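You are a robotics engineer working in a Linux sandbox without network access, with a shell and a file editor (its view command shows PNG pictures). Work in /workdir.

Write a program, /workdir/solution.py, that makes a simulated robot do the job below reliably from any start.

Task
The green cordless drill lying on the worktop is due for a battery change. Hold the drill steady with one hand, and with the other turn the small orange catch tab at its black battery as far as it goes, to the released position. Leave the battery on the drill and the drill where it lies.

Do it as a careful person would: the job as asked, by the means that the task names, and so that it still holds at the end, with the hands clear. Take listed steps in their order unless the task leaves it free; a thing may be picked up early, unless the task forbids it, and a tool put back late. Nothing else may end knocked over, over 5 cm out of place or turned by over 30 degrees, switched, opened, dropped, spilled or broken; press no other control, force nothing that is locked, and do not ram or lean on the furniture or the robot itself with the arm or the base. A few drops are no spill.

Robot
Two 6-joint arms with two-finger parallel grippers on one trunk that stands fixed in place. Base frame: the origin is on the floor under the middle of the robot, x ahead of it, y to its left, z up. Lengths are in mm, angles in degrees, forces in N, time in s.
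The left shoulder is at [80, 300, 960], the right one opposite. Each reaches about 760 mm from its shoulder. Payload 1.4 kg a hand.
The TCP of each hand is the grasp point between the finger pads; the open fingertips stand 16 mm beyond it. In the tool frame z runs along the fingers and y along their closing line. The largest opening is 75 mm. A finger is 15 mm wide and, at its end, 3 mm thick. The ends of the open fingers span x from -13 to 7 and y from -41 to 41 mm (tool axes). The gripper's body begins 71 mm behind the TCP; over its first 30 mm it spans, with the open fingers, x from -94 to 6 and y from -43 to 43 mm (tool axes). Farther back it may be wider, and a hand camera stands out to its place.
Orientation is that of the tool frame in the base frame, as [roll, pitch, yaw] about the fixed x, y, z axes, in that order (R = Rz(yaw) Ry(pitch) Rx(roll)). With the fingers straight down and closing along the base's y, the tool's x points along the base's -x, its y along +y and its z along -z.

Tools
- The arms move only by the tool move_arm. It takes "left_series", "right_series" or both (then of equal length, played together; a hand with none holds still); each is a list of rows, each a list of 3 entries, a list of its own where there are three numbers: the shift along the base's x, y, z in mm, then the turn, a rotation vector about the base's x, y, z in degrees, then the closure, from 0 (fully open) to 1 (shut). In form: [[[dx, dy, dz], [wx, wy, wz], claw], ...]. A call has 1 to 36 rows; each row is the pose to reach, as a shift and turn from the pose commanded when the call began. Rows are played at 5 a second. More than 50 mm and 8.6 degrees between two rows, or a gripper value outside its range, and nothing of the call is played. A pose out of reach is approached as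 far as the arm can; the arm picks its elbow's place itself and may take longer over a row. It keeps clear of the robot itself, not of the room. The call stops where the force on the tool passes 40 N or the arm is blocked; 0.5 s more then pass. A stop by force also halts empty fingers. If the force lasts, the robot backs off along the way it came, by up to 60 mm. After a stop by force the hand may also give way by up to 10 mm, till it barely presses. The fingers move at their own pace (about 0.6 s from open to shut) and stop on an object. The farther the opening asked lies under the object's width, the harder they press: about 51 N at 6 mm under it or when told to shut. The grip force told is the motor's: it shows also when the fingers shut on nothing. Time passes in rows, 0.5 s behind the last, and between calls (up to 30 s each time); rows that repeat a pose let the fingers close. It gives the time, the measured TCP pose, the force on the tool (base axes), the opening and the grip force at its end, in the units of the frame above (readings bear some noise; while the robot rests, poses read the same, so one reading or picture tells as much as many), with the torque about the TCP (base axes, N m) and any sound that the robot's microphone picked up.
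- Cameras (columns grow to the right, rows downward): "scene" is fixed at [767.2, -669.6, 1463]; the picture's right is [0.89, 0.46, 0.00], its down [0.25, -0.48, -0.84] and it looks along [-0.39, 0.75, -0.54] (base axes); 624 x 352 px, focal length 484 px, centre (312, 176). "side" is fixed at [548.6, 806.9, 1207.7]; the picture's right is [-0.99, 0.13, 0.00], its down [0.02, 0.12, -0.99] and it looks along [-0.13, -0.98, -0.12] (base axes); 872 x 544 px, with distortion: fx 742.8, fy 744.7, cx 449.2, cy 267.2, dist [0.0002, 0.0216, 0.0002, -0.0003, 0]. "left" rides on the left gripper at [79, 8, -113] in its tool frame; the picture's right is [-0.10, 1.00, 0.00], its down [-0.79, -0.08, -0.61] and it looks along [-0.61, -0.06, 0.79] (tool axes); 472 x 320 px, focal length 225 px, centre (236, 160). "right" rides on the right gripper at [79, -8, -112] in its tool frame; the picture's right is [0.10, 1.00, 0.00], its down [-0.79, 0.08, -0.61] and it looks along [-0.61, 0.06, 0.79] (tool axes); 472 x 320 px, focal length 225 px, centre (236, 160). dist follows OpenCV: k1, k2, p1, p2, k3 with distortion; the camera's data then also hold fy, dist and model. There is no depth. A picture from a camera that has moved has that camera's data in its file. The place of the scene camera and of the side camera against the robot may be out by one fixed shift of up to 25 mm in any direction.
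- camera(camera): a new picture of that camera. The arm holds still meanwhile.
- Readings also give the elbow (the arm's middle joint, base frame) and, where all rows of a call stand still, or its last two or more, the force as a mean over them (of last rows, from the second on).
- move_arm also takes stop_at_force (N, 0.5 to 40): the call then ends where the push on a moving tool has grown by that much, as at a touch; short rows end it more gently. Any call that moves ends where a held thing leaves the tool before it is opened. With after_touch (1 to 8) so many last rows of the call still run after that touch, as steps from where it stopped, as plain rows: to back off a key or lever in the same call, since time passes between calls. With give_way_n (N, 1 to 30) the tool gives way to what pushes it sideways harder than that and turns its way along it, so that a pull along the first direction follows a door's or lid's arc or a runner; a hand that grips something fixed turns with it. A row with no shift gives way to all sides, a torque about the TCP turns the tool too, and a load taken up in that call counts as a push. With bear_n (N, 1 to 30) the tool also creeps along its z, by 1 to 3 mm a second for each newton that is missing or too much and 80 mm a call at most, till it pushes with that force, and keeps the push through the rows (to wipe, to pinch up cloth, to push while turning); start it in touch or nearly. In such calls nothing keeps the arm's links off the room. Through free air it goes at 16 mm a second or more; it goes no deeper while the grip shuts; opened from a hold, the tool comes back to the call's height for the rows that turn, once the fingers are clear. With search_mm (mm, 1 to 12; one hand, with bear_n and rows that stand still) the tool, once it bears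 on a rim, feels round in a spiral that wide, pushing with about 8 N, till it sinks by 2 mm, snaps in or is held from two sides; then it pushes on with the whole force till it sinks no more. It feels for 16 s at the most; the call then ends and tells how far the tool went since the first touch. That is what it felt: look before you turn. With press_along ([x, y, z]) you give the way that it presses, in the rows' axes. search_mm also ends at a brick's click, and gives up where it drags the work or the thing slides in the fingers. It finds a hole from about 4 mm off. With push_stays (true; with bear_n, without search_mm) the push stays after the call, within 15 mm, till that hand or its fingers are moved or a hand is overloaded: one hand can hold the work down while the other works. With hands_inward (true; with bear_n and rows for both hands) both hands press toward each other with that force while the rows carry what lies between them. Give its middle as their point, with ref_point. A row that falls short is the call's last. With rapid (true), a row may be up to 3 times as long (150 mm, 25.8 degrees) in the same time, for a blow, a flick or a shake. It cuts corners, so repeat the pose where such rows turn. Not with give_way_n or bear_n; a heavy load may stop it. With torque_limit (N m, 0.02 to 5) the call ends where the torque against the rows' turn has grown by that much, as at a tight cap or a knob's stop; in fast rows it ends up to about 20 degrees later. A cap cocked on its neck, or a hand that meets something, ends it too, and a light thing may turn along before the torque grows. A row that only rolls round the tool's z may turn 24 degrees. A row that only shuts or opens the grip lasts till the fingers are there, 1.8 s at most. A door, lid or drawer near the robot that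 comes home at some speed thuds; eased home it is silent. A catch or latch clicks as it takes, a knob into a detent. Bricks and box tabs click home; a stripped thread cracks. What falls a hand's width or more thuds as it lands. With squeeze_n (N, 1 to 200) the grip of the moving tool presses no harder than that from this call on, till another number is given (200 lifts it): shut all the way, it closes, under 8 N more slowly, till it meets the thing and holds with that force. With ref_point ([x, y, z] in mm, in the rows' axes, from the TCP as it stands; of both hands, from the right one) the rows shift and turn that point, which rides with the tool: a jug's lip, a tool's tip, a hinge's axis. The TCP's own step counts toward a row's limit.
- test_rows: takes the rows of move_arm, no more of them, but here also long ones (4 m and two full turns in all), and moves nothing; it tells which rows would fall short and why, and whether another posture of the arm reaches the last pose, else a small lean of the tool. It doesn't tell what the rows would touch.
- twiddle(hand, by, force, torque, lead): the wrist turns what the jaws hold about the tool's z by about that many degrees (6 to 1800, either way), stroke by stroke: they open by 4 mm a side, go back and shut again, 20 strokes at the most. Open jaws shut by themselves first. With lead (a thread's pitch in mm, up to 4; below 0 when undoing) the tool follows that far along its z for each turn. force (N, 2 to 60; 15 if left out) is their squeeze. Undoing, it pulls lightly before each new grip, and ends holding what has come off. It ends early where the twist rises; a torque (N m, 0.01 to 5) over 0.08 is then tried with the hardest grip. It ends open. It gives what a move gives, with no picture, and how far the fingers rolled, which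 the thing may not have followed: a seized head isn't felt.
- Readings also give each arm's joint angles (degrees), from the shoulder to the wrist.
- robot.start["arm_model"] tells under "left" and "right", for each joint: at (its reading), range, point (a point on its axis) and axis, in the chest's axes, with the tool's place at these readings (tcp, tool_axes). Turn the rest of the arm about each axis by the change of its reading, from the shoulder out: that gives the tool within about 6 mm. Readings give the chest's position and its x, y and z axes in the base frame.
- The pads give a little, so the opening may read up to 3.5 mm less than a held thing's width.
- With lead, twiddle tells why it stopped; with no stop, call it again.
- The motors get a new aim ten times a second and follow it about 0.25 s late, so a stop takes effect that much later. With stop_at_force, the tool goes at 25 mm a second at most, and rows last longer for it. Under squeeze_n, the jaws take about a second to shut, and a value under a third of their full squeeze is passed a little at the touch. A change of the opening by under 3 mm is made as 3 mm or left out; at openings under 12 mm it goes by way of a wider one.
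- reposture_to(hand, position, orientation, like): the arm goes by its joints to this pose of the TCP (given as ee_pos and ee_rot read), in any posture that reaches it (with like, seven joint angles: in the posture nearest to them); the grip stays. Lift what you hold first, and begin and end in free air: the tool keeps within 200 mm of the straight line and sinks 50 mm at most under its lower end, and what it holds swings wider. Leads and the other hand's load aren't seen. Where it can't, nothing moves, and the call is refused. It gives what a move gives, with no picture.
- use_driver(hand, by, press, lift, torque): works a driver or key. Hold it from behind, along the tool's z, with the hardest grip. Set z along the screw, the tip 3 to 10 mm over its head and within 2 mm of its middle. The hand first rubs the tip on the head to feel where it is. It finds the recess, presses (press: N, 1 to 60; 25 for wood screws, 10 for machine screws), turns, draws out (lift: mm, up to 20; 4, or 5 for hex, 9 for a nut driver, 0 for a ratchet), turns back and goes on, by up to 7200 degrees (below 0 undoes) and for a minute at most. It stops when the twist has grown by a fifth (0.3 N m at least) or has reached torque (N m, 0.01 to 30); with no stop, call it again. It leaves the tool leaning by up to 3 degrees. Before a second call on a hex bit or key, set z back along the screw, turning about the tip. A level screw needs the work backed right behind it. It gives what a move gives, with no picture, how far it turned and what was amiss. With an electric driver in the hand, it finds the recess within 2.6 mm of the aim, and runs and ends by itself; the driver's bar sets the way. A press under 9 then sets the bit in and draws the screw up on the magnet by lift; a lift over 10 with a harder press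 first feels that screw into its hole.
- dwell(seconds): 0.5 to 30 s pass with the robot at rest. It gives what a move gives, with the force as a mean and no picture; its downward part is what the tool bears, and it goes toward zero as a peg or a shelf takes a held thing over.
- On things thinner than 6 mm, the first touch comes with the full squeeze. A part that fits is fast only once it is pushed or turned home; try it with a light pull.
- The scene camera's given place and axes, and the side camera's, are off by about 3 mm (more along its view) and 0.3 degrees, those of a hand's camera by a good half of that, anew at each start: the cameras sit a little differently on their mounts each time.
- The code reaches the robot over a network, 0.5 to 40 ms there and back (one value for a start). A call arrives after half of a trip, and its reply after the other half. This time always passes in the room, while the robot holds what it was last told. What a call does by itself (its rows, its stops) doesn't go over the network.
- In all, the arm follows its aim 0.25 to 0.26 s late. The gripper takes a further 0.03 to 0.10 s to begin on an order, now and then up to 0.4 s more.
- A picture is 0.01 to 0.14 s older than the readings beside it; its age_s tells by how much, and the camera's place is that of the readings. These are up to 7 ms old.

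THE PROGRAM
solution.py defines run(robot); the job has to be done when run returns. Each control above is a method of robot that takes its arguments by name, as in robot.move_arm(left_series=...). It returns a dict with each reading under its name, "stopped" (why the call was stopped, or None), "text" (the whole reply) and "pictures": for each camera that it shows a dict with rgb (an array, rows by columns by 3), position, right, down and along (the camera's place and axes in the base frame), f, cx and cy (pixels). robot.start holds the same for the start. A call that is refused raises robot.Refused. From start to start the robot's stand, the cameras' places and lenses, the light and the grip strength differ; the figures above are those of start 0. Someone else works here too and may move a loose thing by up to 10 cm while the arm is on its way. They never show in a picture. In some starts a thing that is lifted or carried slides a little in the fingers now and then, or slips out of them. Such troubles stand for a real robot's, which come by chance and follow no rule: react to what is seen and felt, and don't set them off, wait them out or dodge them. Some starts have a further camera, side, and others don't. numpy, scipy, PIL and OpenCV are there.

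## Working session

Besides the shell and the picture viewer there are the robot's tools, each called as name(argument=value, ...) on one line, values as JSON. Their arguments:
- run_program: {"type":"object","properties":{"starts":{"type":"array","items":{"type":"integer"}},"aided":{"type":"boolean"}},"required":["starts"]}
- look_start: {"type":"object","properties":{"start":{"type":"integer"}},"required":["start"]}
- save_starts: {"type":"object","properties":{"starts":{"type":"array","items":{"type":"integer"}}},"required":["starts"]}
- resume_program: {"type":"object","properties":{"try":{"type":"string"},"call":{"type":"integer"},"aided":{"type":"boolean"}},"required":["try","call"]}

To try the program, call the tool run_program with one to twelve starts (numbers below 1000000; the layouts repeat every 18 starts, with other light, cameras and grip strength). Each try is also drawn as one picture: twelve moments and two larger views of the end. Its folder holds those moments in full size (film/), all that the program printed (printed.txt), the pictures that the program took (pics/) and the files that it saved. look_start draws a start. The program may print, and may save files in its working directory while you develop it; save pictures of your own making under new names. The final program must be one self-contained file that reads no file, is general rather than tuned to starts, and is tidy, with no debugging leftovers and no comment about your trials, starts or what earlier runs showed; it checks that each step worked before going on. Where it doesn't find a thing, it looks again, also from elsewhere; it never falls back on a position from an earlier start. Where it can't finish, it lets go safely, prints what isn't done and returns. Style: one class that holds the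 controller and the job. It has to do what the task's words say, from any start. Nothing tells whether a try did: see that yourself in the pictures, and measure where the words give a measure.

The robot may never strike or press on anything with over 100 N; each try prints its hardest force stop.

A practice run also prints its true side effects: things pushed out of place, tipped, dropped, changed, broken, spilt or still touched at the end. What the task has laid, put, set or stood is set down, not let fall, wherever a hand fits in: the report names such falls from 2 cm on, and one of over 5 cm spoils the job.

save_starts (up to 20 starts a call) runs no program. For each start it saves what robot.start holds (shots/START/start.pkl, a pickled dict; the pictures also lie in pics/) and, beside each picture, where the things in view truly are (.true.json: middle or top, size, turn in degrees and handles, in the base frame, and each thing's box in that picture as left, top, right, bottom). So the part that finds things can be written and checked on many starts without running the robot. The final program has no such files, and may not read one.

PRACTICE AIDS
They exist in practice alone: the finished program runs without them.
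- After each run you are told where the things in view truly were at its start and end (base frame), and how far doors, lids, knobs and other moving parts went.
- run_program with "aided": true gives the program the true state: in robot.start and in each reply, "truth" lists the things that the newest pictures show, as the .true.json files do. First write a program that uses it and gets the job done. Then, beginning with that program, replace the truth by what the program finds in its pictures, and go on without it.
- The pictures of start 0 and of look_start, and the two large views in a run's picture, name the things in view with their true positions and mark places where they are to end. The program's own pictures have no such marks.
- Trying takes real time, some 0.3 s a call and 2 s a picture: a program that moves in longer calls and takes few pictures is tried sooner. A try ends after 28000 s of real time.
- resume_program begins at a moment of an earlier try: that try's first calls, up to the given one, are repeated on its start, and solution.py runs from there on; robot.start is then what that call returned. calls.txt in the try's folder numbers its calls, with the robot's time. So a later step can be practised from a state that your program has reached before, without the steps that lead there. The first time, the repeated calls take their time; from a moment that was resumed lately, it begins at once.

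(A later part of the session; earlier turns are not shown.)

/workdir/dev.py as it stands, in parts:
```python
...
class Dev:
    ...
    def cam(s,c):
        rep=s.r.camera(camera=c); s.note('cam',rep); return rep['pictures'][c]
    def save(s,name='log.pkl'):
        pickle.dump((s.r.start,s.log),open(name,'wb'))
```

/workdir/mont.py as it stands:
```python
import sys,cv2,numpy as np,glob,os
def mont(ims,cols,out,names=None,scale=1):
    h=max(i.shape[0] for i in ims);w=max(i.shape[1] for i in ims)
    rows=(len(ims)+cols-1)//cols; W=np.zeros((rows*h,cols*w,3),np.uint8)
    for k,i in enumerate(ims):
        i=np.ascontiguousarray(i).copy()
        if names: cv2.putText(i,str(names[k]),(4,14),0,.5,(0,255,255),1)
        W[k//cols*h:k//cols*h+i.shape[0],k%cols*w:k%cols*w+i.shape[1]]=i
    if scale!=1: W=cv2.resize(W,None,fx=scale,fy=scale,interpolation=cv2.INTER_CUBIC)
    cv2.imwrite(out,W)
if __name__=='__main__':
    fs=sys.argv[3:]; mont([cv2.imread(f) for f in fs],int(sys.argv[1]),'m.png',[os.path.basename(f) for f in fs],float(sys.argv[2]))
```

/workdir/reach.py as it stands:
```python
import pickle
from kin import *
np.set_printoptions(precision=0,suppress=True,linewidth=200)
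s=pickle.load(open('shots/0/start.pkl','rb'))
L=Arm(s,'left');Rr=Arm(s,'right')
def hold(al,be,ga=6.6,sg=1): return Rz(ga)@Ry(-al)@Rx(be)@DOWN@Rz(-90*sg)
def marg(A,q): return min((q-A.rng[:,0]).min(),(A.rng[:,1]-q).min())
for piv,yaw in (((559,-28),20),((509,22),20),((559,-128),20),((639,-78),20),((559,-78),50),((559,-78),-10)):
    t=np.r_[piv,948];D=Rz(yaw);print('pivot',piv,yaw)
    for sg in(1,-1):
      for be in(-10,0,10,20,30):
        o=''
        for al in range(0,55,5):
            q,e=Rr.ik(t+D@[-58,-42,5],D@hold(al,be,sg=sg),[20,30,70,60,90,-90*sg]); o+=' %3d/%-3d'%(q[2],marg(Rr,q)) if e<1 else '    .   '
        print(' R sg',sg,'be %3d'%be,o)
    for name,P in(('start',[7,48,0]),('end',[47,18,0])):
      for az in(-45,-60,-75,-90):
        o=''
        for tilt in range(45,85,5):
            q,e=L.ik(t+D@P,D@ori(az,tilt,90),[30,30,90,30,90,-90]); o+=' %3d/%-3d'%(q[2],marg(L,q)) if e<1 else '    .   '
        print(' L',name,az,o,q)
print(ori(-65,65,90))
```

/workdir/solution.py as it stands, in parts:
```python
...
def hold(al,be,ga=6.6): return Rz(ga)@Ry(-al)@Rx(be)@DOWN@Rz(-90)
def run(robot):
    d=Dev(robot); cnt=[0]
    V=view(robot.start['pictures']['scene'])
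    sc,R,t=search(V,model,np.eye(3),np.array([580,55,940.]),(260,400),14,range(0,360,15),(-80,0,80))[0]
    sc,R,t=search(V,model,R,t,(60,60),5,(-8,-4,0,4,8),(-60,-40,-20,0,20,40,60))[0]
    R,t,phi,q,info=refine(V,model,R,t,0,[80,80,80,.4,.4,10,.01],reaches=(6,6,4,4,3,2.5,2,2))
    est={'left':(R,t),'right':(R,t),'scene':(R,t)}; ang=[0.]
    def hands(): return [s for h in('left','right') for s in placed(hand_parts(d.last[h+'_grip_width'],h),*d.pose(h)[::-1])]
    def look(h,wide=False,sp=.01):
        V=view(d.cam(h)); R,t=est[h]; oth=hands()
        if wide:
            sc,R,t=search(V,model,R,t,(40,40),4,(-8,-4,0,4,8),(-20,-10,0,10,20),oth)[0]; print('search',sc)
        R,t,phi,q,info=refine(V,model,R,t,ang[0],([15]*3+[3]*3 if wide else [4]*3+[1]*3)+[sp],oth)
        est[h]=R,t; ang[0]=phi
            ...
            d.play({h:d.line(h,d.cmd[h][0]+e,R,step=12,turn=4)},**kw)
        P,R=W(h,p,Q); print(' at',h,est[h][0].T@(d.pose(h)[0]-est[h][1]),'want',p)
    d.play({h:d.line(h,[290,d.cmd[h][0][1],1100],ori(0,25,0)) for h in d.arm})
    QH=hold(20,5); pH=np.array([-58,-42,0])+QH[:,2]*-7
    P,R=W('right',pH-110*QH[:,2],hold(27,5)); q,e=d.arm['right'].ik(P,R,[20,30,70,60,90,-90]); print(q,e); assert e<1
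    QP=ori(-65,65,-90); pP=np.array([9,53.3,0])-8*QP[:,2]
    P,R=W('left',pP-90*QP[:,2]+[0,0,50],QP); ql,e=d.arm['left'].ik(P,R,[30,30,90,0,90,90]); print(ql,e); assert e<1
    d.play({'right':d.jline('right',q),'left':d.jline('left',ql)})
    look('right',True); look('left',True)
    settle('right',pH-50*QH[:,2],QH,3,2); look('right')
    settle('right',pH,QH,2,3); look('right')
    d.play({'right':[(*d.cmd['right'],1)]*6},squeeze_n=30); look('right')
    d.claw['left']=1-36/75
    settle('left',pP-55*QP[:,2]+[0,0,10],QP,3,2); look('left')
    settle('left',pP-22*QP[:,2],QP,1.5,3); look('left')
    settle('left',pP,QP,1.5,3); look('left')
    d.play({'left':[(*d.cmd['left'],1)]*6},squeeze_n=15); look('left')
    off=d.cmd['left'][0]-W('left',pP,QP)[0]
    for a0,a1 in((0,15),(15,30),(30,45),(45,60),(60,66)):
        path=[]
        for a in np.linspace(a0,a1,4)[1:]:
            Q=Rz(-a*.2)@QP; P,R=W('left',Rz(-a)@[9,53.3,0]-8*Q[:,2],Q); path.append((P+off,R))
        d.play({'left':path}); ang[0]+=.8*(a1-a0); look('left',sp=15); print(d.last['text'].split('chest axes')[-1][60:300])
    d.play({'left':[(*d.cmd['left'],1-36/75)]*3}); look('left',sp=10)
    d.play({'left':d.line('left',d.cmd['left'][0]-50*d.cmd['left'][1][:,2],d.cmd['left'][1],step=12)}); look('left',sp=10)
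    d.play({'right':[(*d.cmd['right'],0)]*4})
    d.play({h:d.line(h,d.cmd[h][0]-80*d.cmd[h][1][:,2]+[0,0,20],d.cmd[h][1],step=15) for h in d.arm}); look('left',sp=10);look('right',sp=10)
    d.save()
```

View /workdir/runs/005_start0/film.png

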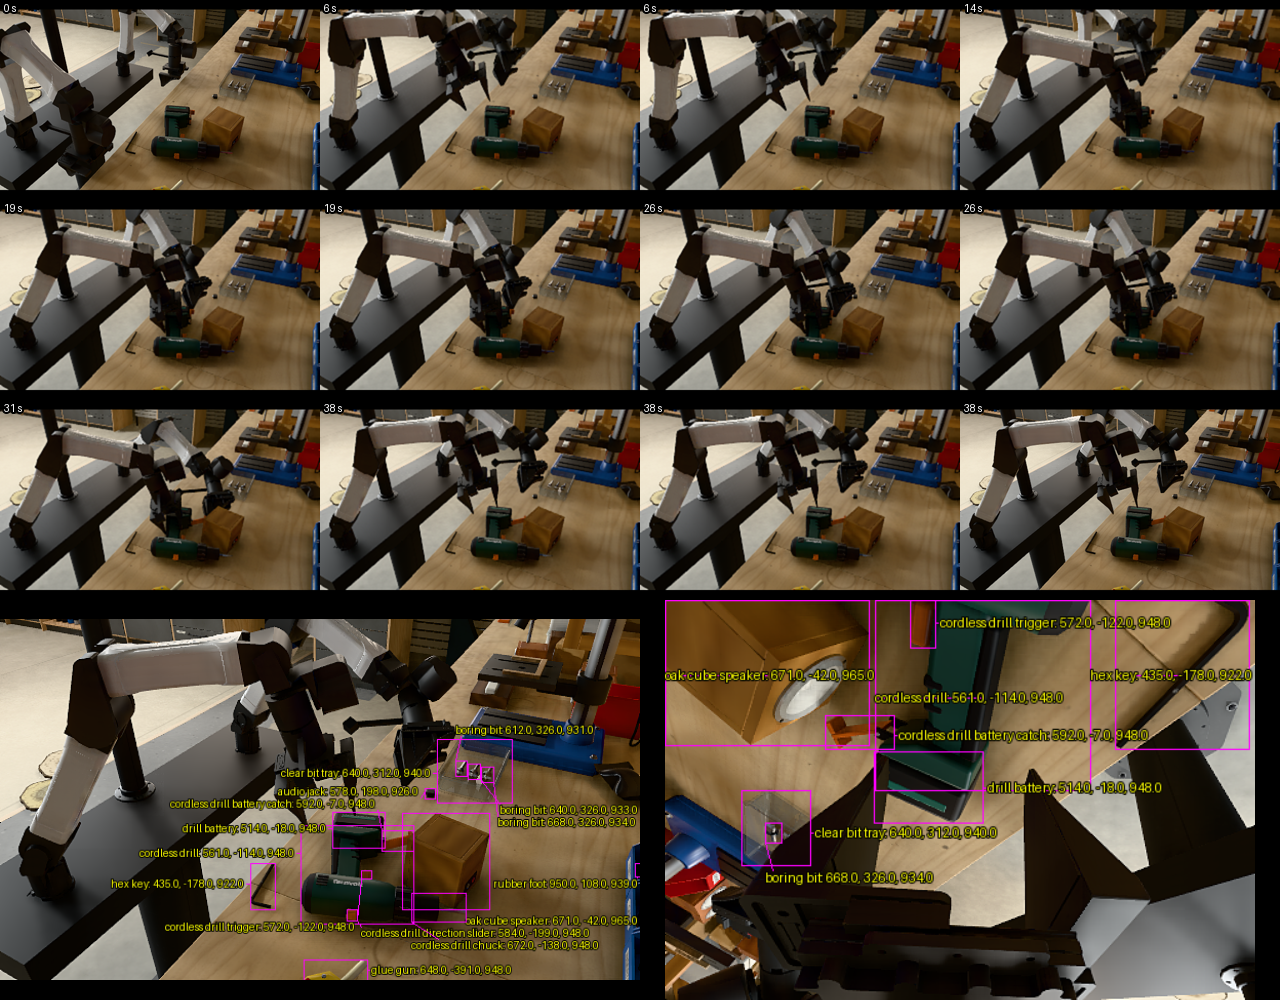

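```bash
cd /workdir && cat runs/005_start0/printed.txt | cut -c1-220 | head -50; python3 mont.py 4 0.5 runs/005_start0/look*.png
```

```text
left cmd [ 290.   298.7 1100. ] err [ 0.3 -0.7 -3.7] [-0.2  0.6 -0.2] F [-2.3, 0.6, -5.5] [-0.03, -0.1, 0.04] w 75.1 0.0 None []
right cmd [ 290.  -302.5 1100. ] err [ 1.3  0.1 -3.9] [-0.1  0.8 -0.1] F [-0.7, 1.1, -4.7] [0.0, -0.05, -0.04] w 75.1 0.1 None []
[ 26.2  18.4  69.1  65.6  84.8 -90.3] 0.003614250677474389
[ 13.8   6.1 113.9  -1.3  62.   75.6] 0.00036088929998778535
right cmd [ 481.8 -124.8 1064.2] err [-0.9 -2.3  1.9] [-0.2 -0.1 -0.7] F [-7.4, -3.5, -5.3] [0.03, -0.03, 0.0] w 75.1 0.0 None []
left cmd [ 480.5   77.5 1046.1] err [1.3 2.4 3.6] [ 0.3 -0.3  0.4] F [0.6, 0.7, 2.1] [0.07, 0.01, 0.0] w 75.1 0.1 None []
search 0.75167733
LOOK 0 right [562.1 -24.5 953.9] [ 1.  -0.4 -2.1] phi 0.0 q 0.82 n 250 [0.3 0.6 0.8 0.5 0.5 0.2 0. ] [([559.0, -28.0, 948.0], 0.0)]
search 0.705742
LOOK 1 left [561.2 -30.9 948.4] [ 0.  -1.1 -1.3] phi -0.0 q 0.85 n 192 [1.3 0.7 0.8 0.5 0.5 0.3 0. ] [([559.0, -28.0, 948.0], 0.0)]
right cmd [ 504.8  -93.5 1003.6] err [ 0.  -1.6  2.5] [ 0.2 -0.3  0. ] F [-9.7, -4.8, -4.8] [0.02, -0.01, -0.03] w 75.1 0.1 None []
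 at right [-75.6 -48.8  53.9] want [-76.7 -49.2  53.4]
LOOK 2 right [560.2 -24.4 952.2] [ 1.1 -0.5 -2. ] phi -0.0 q 0.68 n 275 [0.3 0.4 0.4 0.4 0.4 0.1 0. ] [([559.0, -28.0, 948.0], 0.0)]
right cmd [516.1 -82.3 954.7] err [ 0.3 -1.1  7. ] [ 0.4 -0.5  0.1] F [1.6, -0.1, 2.5] [0.0, 0.07, 0.02] w 75.1 0.0 None []
right cmd [515.8 -82.9 950.1] err [ 0.7 -0.3  6.7] [ 0.4 -0.5  0.1] F [4.2, 1.8, 2.9] [-0.01, 0.02, 0.05] w 75.1 0.0 None []
 at right [-59.7 -42.3   6.2] want [-60.3 -42.9   6.6]
LOOK 3 right [559.6 -24.1 952.5] [ 1.5 -0.  -2.2] phi -0.0 q 0.65 n 246 [0.3 0.2 0.5 0.3 0.3 0.1 0. ] [([559.0, -28.0, 948.0], 0.0)]
right cmd [515.8 -82.9 950.1] err [ 2.  -2.9  7.1] [ 0.4 -0.7 -1.7] F [-1.2, -0.9, 1.2] [0.08, 0.21, -0.1] w 54.7 27.9 None []
LOOK 4 right [558.8 -20.8 952.6] [1.3 0.2 0.3] phi -0.0 q 0.70 n 235 [0.3 0.2 0.6 0.4 0.3 0.1 0. ] [([559.0, -25.0, 948.0], 0.0)]
left cmd [511.3  61.5 981.3] err [0.5 1.6 4.4] [-0.1 -0.4  0.4] F [0.4, 0.0, 3.5] [0.03, 0.13, 0.07] w 36.0 0.0 None []
 at left [-15.9 104.7  38.2] want [-15.1 105.   36.6]
LOOK 5 left [559.3 -29.6 948.1] [-0.1 -0.8 -0.8] phi -0.0 q 0.78 n 194 [1.  0.6 0.4 0.5 0.4 0.8 0. ] [([559.0, -25.0, 948.0], 0.0)]
left cmd [530.6  41.6 955.8] err [-3.8  2.6 -0.3] [ 0.1  0.5 -0.2] F [-5.4, 1.4, -0.3] [0.02, 0.03, -0.07] w 36.0 0.0 None []
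left cmd [534.8  40.6 960.5] err [-1.2  1.4  3.7] [-0.2 -0.6 -0.2] F [0.1, 0.8, -0.4] [-0.03, -0.12, -0.05] w 36.0 0.1 None []
left cmd [532.2  41.8 956.5] err [1.  0.1 7.1] [-0.2 -0.6 -0.2] F [1.6, 0.5, 2.1] [0.02, 0.0, -0.06] w 36.0 0.0 None []
 at left [-0.8 76.  16. ] want [-2.5 77.9 12.7]
LOOK 6 left [558.9 -29.2 948.5] [-0.1 -1.  -0.3] phi -0.0 q 0.74 n 230 [0.7 0.5 0.3 0.4 0.3 0.7 0. ] [([559.0, -25.0, 948.0], 0.0)]
left cmd [543.3  29.  944.5] err [-2.   2.1  3.3] [-0.1  0.  -0.2] F [2.5, 0.9, 0.9] [0.07, 0.12, -0.09] w 36.0 0.1 None []
left cmd [546.3  27.1 948.3] err [-2.1  2.1  3.3] [-0.1 -0.4 -0.2] F [-4.0, 2.2, 0.3] [0.05, -0.05, -0.08] w 36.0 0.0 None []
 at left [ 5.9 60.   3.4] want [ 5.9 59.9  3.4]
LOOK 7 left [558.9 -28.6 949. ] [ 0.  -1.2  0.4] phi -0.0 q 0.79 n 241 [0.5 0.4 0.2 0.3 0.2 0.5 0. ] [([559.0, -25.0, 948.0], 0.3)]
left cmd [546.3  27.1 948.3] err [-1.1  1.8  2.7] [ 0.  -0.2 -0.1] F [-0.9, 0.9, 1.0] [0.02, 0.03, -0.01] w 20.1 13.3 None []
LOOK 8 left [558.8 -28.1 949.2] [ 0.1 -1.4  0.7] phi -0.0 q 0.84 n 224 [0.5 0.3 0.2 0.3 0.2 0.4 0. ] [([559.0, -25.0, 948.0], 0.3)]
left cmd [560.6  28.2 948.6] err [-6.2 -0.8  2.2] [-0.   0.2 -1.3] F [-6.2, 2.3, 0.4] [0.05, -0.16, -0.03] w 20.1 14.1 None []
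LOOK 9 left [563.7 -29.1 949. ] [ 0.4 -1.8 -0. ] phi 0.9 q 0.83 n 236 [0.7 0.4 0.2 0.3 0.2 0.5 0.4] [([563.0, -29.0, 948.0], 1.3)]

left cmd [580.3  24.5 949.1] err [-10.2  -0.2   1.4] [-0.2  0.4 -2.2] F [-8.7, 3.6, 0.9] [0.02, -0.11, -0.15] w 20.4 15.5 None []
LOOK 10 left [568.  -31.8 948.9] [ 0.4 -2.  -0.4] phi 10.8 q 0.63 n 248 [0.6 0.5 0.2 0.3 0.3 0.7 0.7] [([567.0, -32.0, 948.0], 11.5)]

left cmd [597.7  15.4 949.5] err [-3.2  2.   1.5] [ 0.2 -0.2 -0.6] F [-6.2, 2.4, 0.1] [0.0, -0.14, -0.05] w 21.1 15.4 None []
LOOK 11 left [567.6 -33.  948.9] [ 0.3 -2.1 -1.3] phi 26.1 q 0.63 n 281 [0.4 0.3 0.2 0.3 0.4 0.5 2.1] [([567.0, -32.0, 948.0], 37.6)]

left cmd [608.7   4.3 949.8] err [1.4 3.3 1.4] [ 0.2 -0.3  0.4] F [-7.2, 2.4, -2.0] [-0.1, -0.12, -0.1] w 20.7 13.3 None []
LOOK 12 left [567.7 -34.4 948.5] [ 0.1 -2.2 -1.3] phi 57.5 q 0.45 n 186 [1.8 1.3 0.2 0.4 0.6 0.7 3.4] [([567.0, -32.0, 948.0], 56.6)]

left cmd [612.3  -1.6 949.6] err [0.2 6.6 1.5] [0.2 0.1 1. ] F [-8.8, 4.2, 0.2] [0.0, -0.18, 0.08] w 20.7 13.5 None []
LOOK 13 left [567.7 -35.5 948.4] [-0.2 -2.  -1.2] phi 63.3 q 0.49 n 186 [1.3 1.1 0.2 0.4 0.4 0.6 2.4] [([567.0, -32.0, 948.0], 60.0)]

left cmd [612.3  -1.6 949.6] err [-0.7  3.6  1.8] [0.1 0.  0.6] F [-6.3, 2.6, 0.2] [0.03, 0.04, -0.02] w 35.7 0.1 None []
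LOOK 14 left [568.9 -36.4 948.2] [-0.4 -1.7 -1.4] phi 61.8 q 0.47 n 199 [1.8 1.4 0.3 0.3 0.4 0.8 2.6] [([567.0, -32.0, 948.0], 59.8)]
```

View /workdir/m.png

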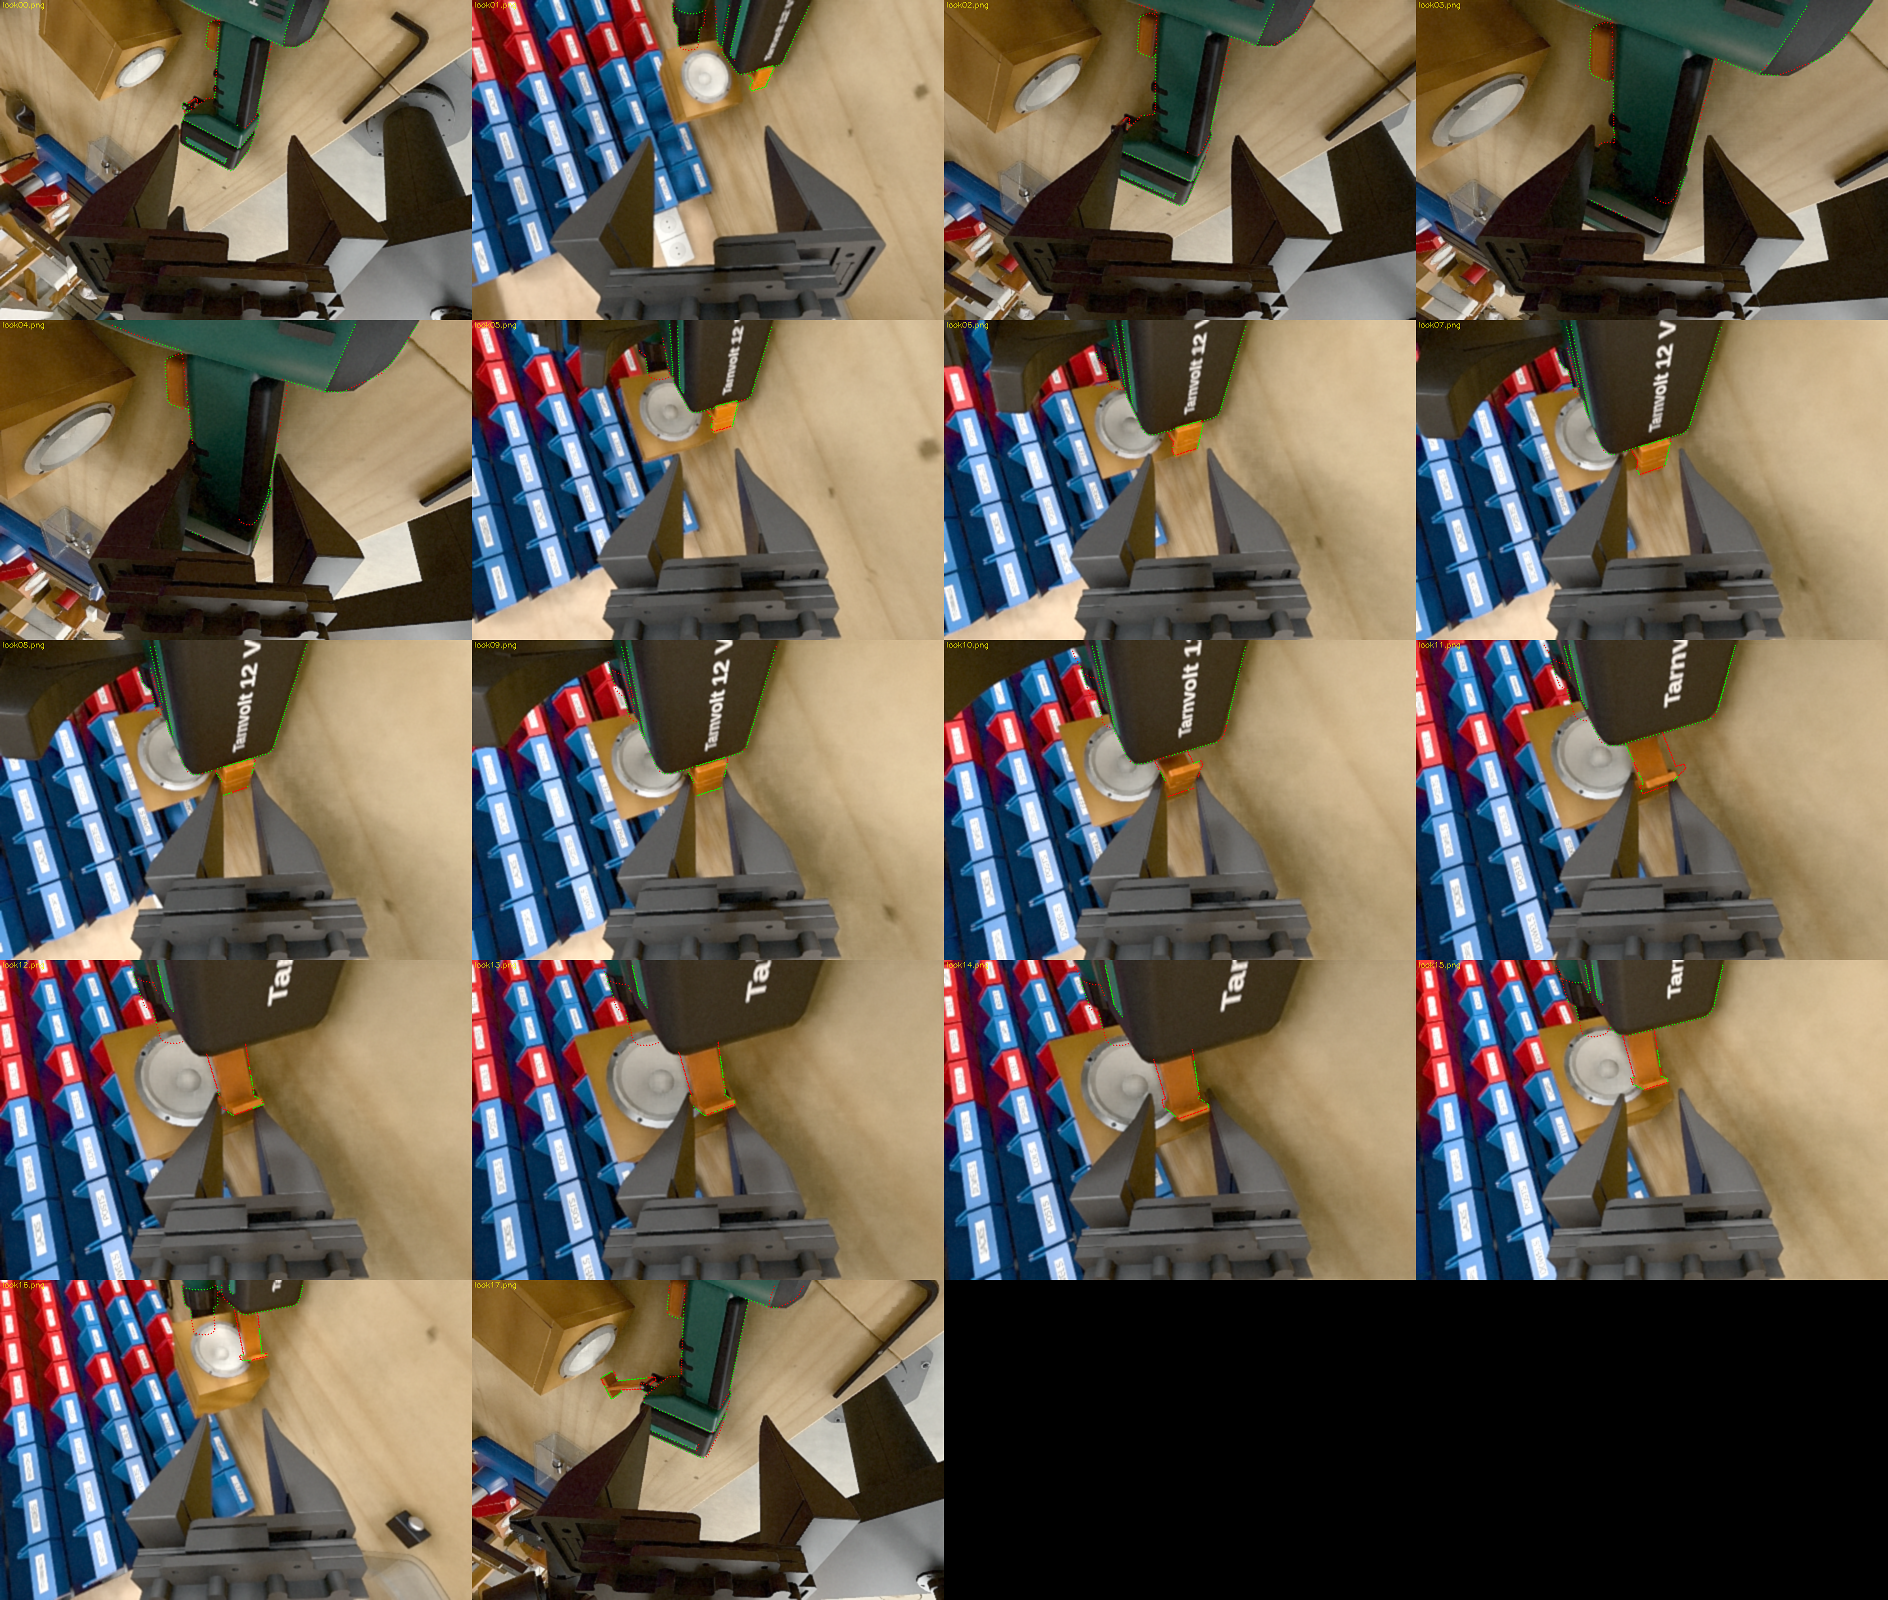

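```bash
cd /workdir && python3 reach.py | grep -v "sg -1" | head -40
```

```text
pivot (559, -28) 20
 R sg 1 be -10     .       .     41/8    55/20   66/30   75/34   83/34   91/34   97/34  104/34  109/33 
 R sg 1 be   0     .       .     42/8    56/20   67/30   77/31   85/31   93/31  100/31  106/31  112/30 
 R sg 1 be  10     .       .     41/7    56/20   67/27   77/27   85/27   93/27  100/27  107/27  113/27 
 R sg 1 be  20     .       .     38/5    54/17   66/24   76/24   84/24   92/24   99/24  106/24  112/24 
 R sg 1 be  30     .       .     34/1    51/14   63/19   73/19   82/19   90/19   97/19  103/20  109/20 
 L start -45   87/36   94/35  100/35  105/34  109/33  113/32  116/31  118/30  [ 38.  34. 118. -52. 103. -88.]
 L start -60   91/22   98/23  104/23  109/24  113/24  116/25  119/25  121/26  [ 32.  32. 122. -54.  82. -91.]
 L start -75   91/8    97/9   103/11  107/13  112/15  115/17  118/19  120/22  [ 26.  32. 121. -52.  61. -96.]
 L start -90     .       .       .       .    105/2   109/6   112/10  115/16  [  20.   34.  115.  -44.   41. -102.]
 L end -45   69/34   77/34   84/33   90/33   95/32   99/31  102/30  104/29  [ 36.  41. 104. -45. 101. -88.]
 L end -60   74/21   81/22   88/22   94/23   98/23  102/24  105/25  107/26  [ 30.  39. 108. -47.  80. -92.]
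 L end -75   73/7    80/8    87/10   92/12   97/14  101/16  104/19  106/22  [ 25.  40. 107. -45.  60. -96.]
 L end -90     .       .       .       .     89/1    93/5    97/10  100/16  [  20.   42.  100.  -37.   41. -102.]
pivot (509, 22) 20
 R sg 1 be -10     .       .     46/9    58/19   68/29   77/38   85/43   92/43   98/42  104/42  110/41 
 R sg 1 be   0     .       .     51/12   62/22   72/32   81/39   89/39   96/39  102/39  109/38  114/37 
 R sg 1 be  10     .     38/2    54/14   65/25   75/34   84/36   91/36   98/36  105/35  111/35  117/34 
 R sg 1 be  20     .     41/4    56/16   67/26   76/32   85/32   93/32  100/32  106/32  113/32  118/31 
 R sg 1 be  30     .     43/4    57/15   68/25   77/29   85/29   93/28  100/28  106/28  112/28  118/28 
 L start -45  108/35  114/34  119/34  124/33  128/32  131/31  134/30  136/27  [ 36.  24. 137. -60. 101. -88.]
 L start -60  111/21  117/21  122/22  127/22  131/23  134/24  137/25  139/26  [ 29.  22. 140. -62.  79. -92.]
 L start -75  110/6   115/7   120/8   125/10  129/13  133/15  135/18  137/21  [ 21.  23. 138. -59.  57. -97.]
 L start -90     .       .       .       .       .    126/2   129/7   131/14  [  15.   25.  132.  -50.   36. -104.]
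 L end -45   94/33  101/33  106/32  111/32  115/31  119/31  122/30  124/29  [ 34.  31. 124. -55.  99. -88.]
 L end -60   97/20  104/20  109/21  114/21  118/22  122/23  125/24  126/25  [ 27.  29. 127. -56.  78. -92.]
 L end -75   96/5   102/6   107/8   112/10  116/12  120/15  123/18  125/21  [ 21.  30. 125. -53.  56. -97.]
 L end -90     .       .       .       .       .    112/2   115/8   118/14  [  15.   32.  119.  -44.   36. -104.]
pivot (559, -128) 20
 R sg 1 be -10   47/2    59/12   69/22   77/23   85/23   92/23   99/23  105/23  111/24  117/24  122/24 
 R sg 1 be   0     .     54/8    65/18   74/20   83/19   90/20   97/20  104/20  110/20  116/20  122/21 
 R sg 1 be  10     .     48/3    60/13   71/15   79/15   87/15   95/15  102/16  108/16  114/16  120/17 
 R sg 1 be  20     .       .     54/7    65/11   74/10   83/10   90/10   97/10  104/11  110/11  116/12 
 R sg 1 be  30     .       .       .     58/5    68/4    76/4    84/3    91/3    98/4   104/4   110/5  
 L start -45   59/42   68/41   76/40   82/39   87/37   91/35   95/34   97/32  [ 47.  45.  97. -41. 112. -86.]
 L start -60   68/29   77/29   84/29   90/29   94/29   98/28  101/28  104/28  [ 43.  41. 104. -46.  93. -90.]
 L start -75   71/16   79/17   86/18   91/19   96/20  100/21  103/23  105/24  [ 37.  40. 106. -46.  72. -93.]
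 L start -90   67/1    75/3    82/5    87/7    92/10   96/13  100/16  102/20  [ 32.  42. 102. -42.  52. -98.]
 L end -45     .     42/40   54/38   63/37   70/36   75/34   79/33   81/31  [ 45.  53.  82. -34. 109. -86.]
 L end -60   42/28   55/28   65/28   72/28   78/28   82/28   86/28   88/28  [ 40.  49.  89. -38.  90. -90.]
```

```bash
cd /workdir && python3 - <<'E'
s=open('solution.py').read()
s=s.replace("    look('right',True); look('left',True)\n","    d.cam('scene'); print('TRUTH',[(x['name'],x['centre'],x.get('yaw')) for x in d.last.get('truth',[]) if x['name'] in('cordless drill','oak cube speaker','hex key')])\n    look('right',True); look('left',True)\n")
s=s.replace("def run(robot):\n    d=Dev(robot); cnt=[0]","def run(robot):\n    d=Dev(robot)\n    try: go(robot,d)\n    finally: d.save()\ndef go(robot,d):\n    cnt=[0]")
s=s.replace("look('left',sp=10);look('right',sp=10)\n    d.save()","look('left',sp=10);look('right',sp=10); d.cam('scene')")
s=s.replace("def run(robot):\n    d=Dev(robot)\n","def run(robot):\n    import io,contextlib\n    with open('log.txt','w') as f, contextlib.redirect_stdout(f): run2(robot)\ndef run2(robot):\n    d=Dev(robot)\n")
open('solution.py','w').write(s)
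E
cp solution.py exp1.py
```

```text
(no output)
```

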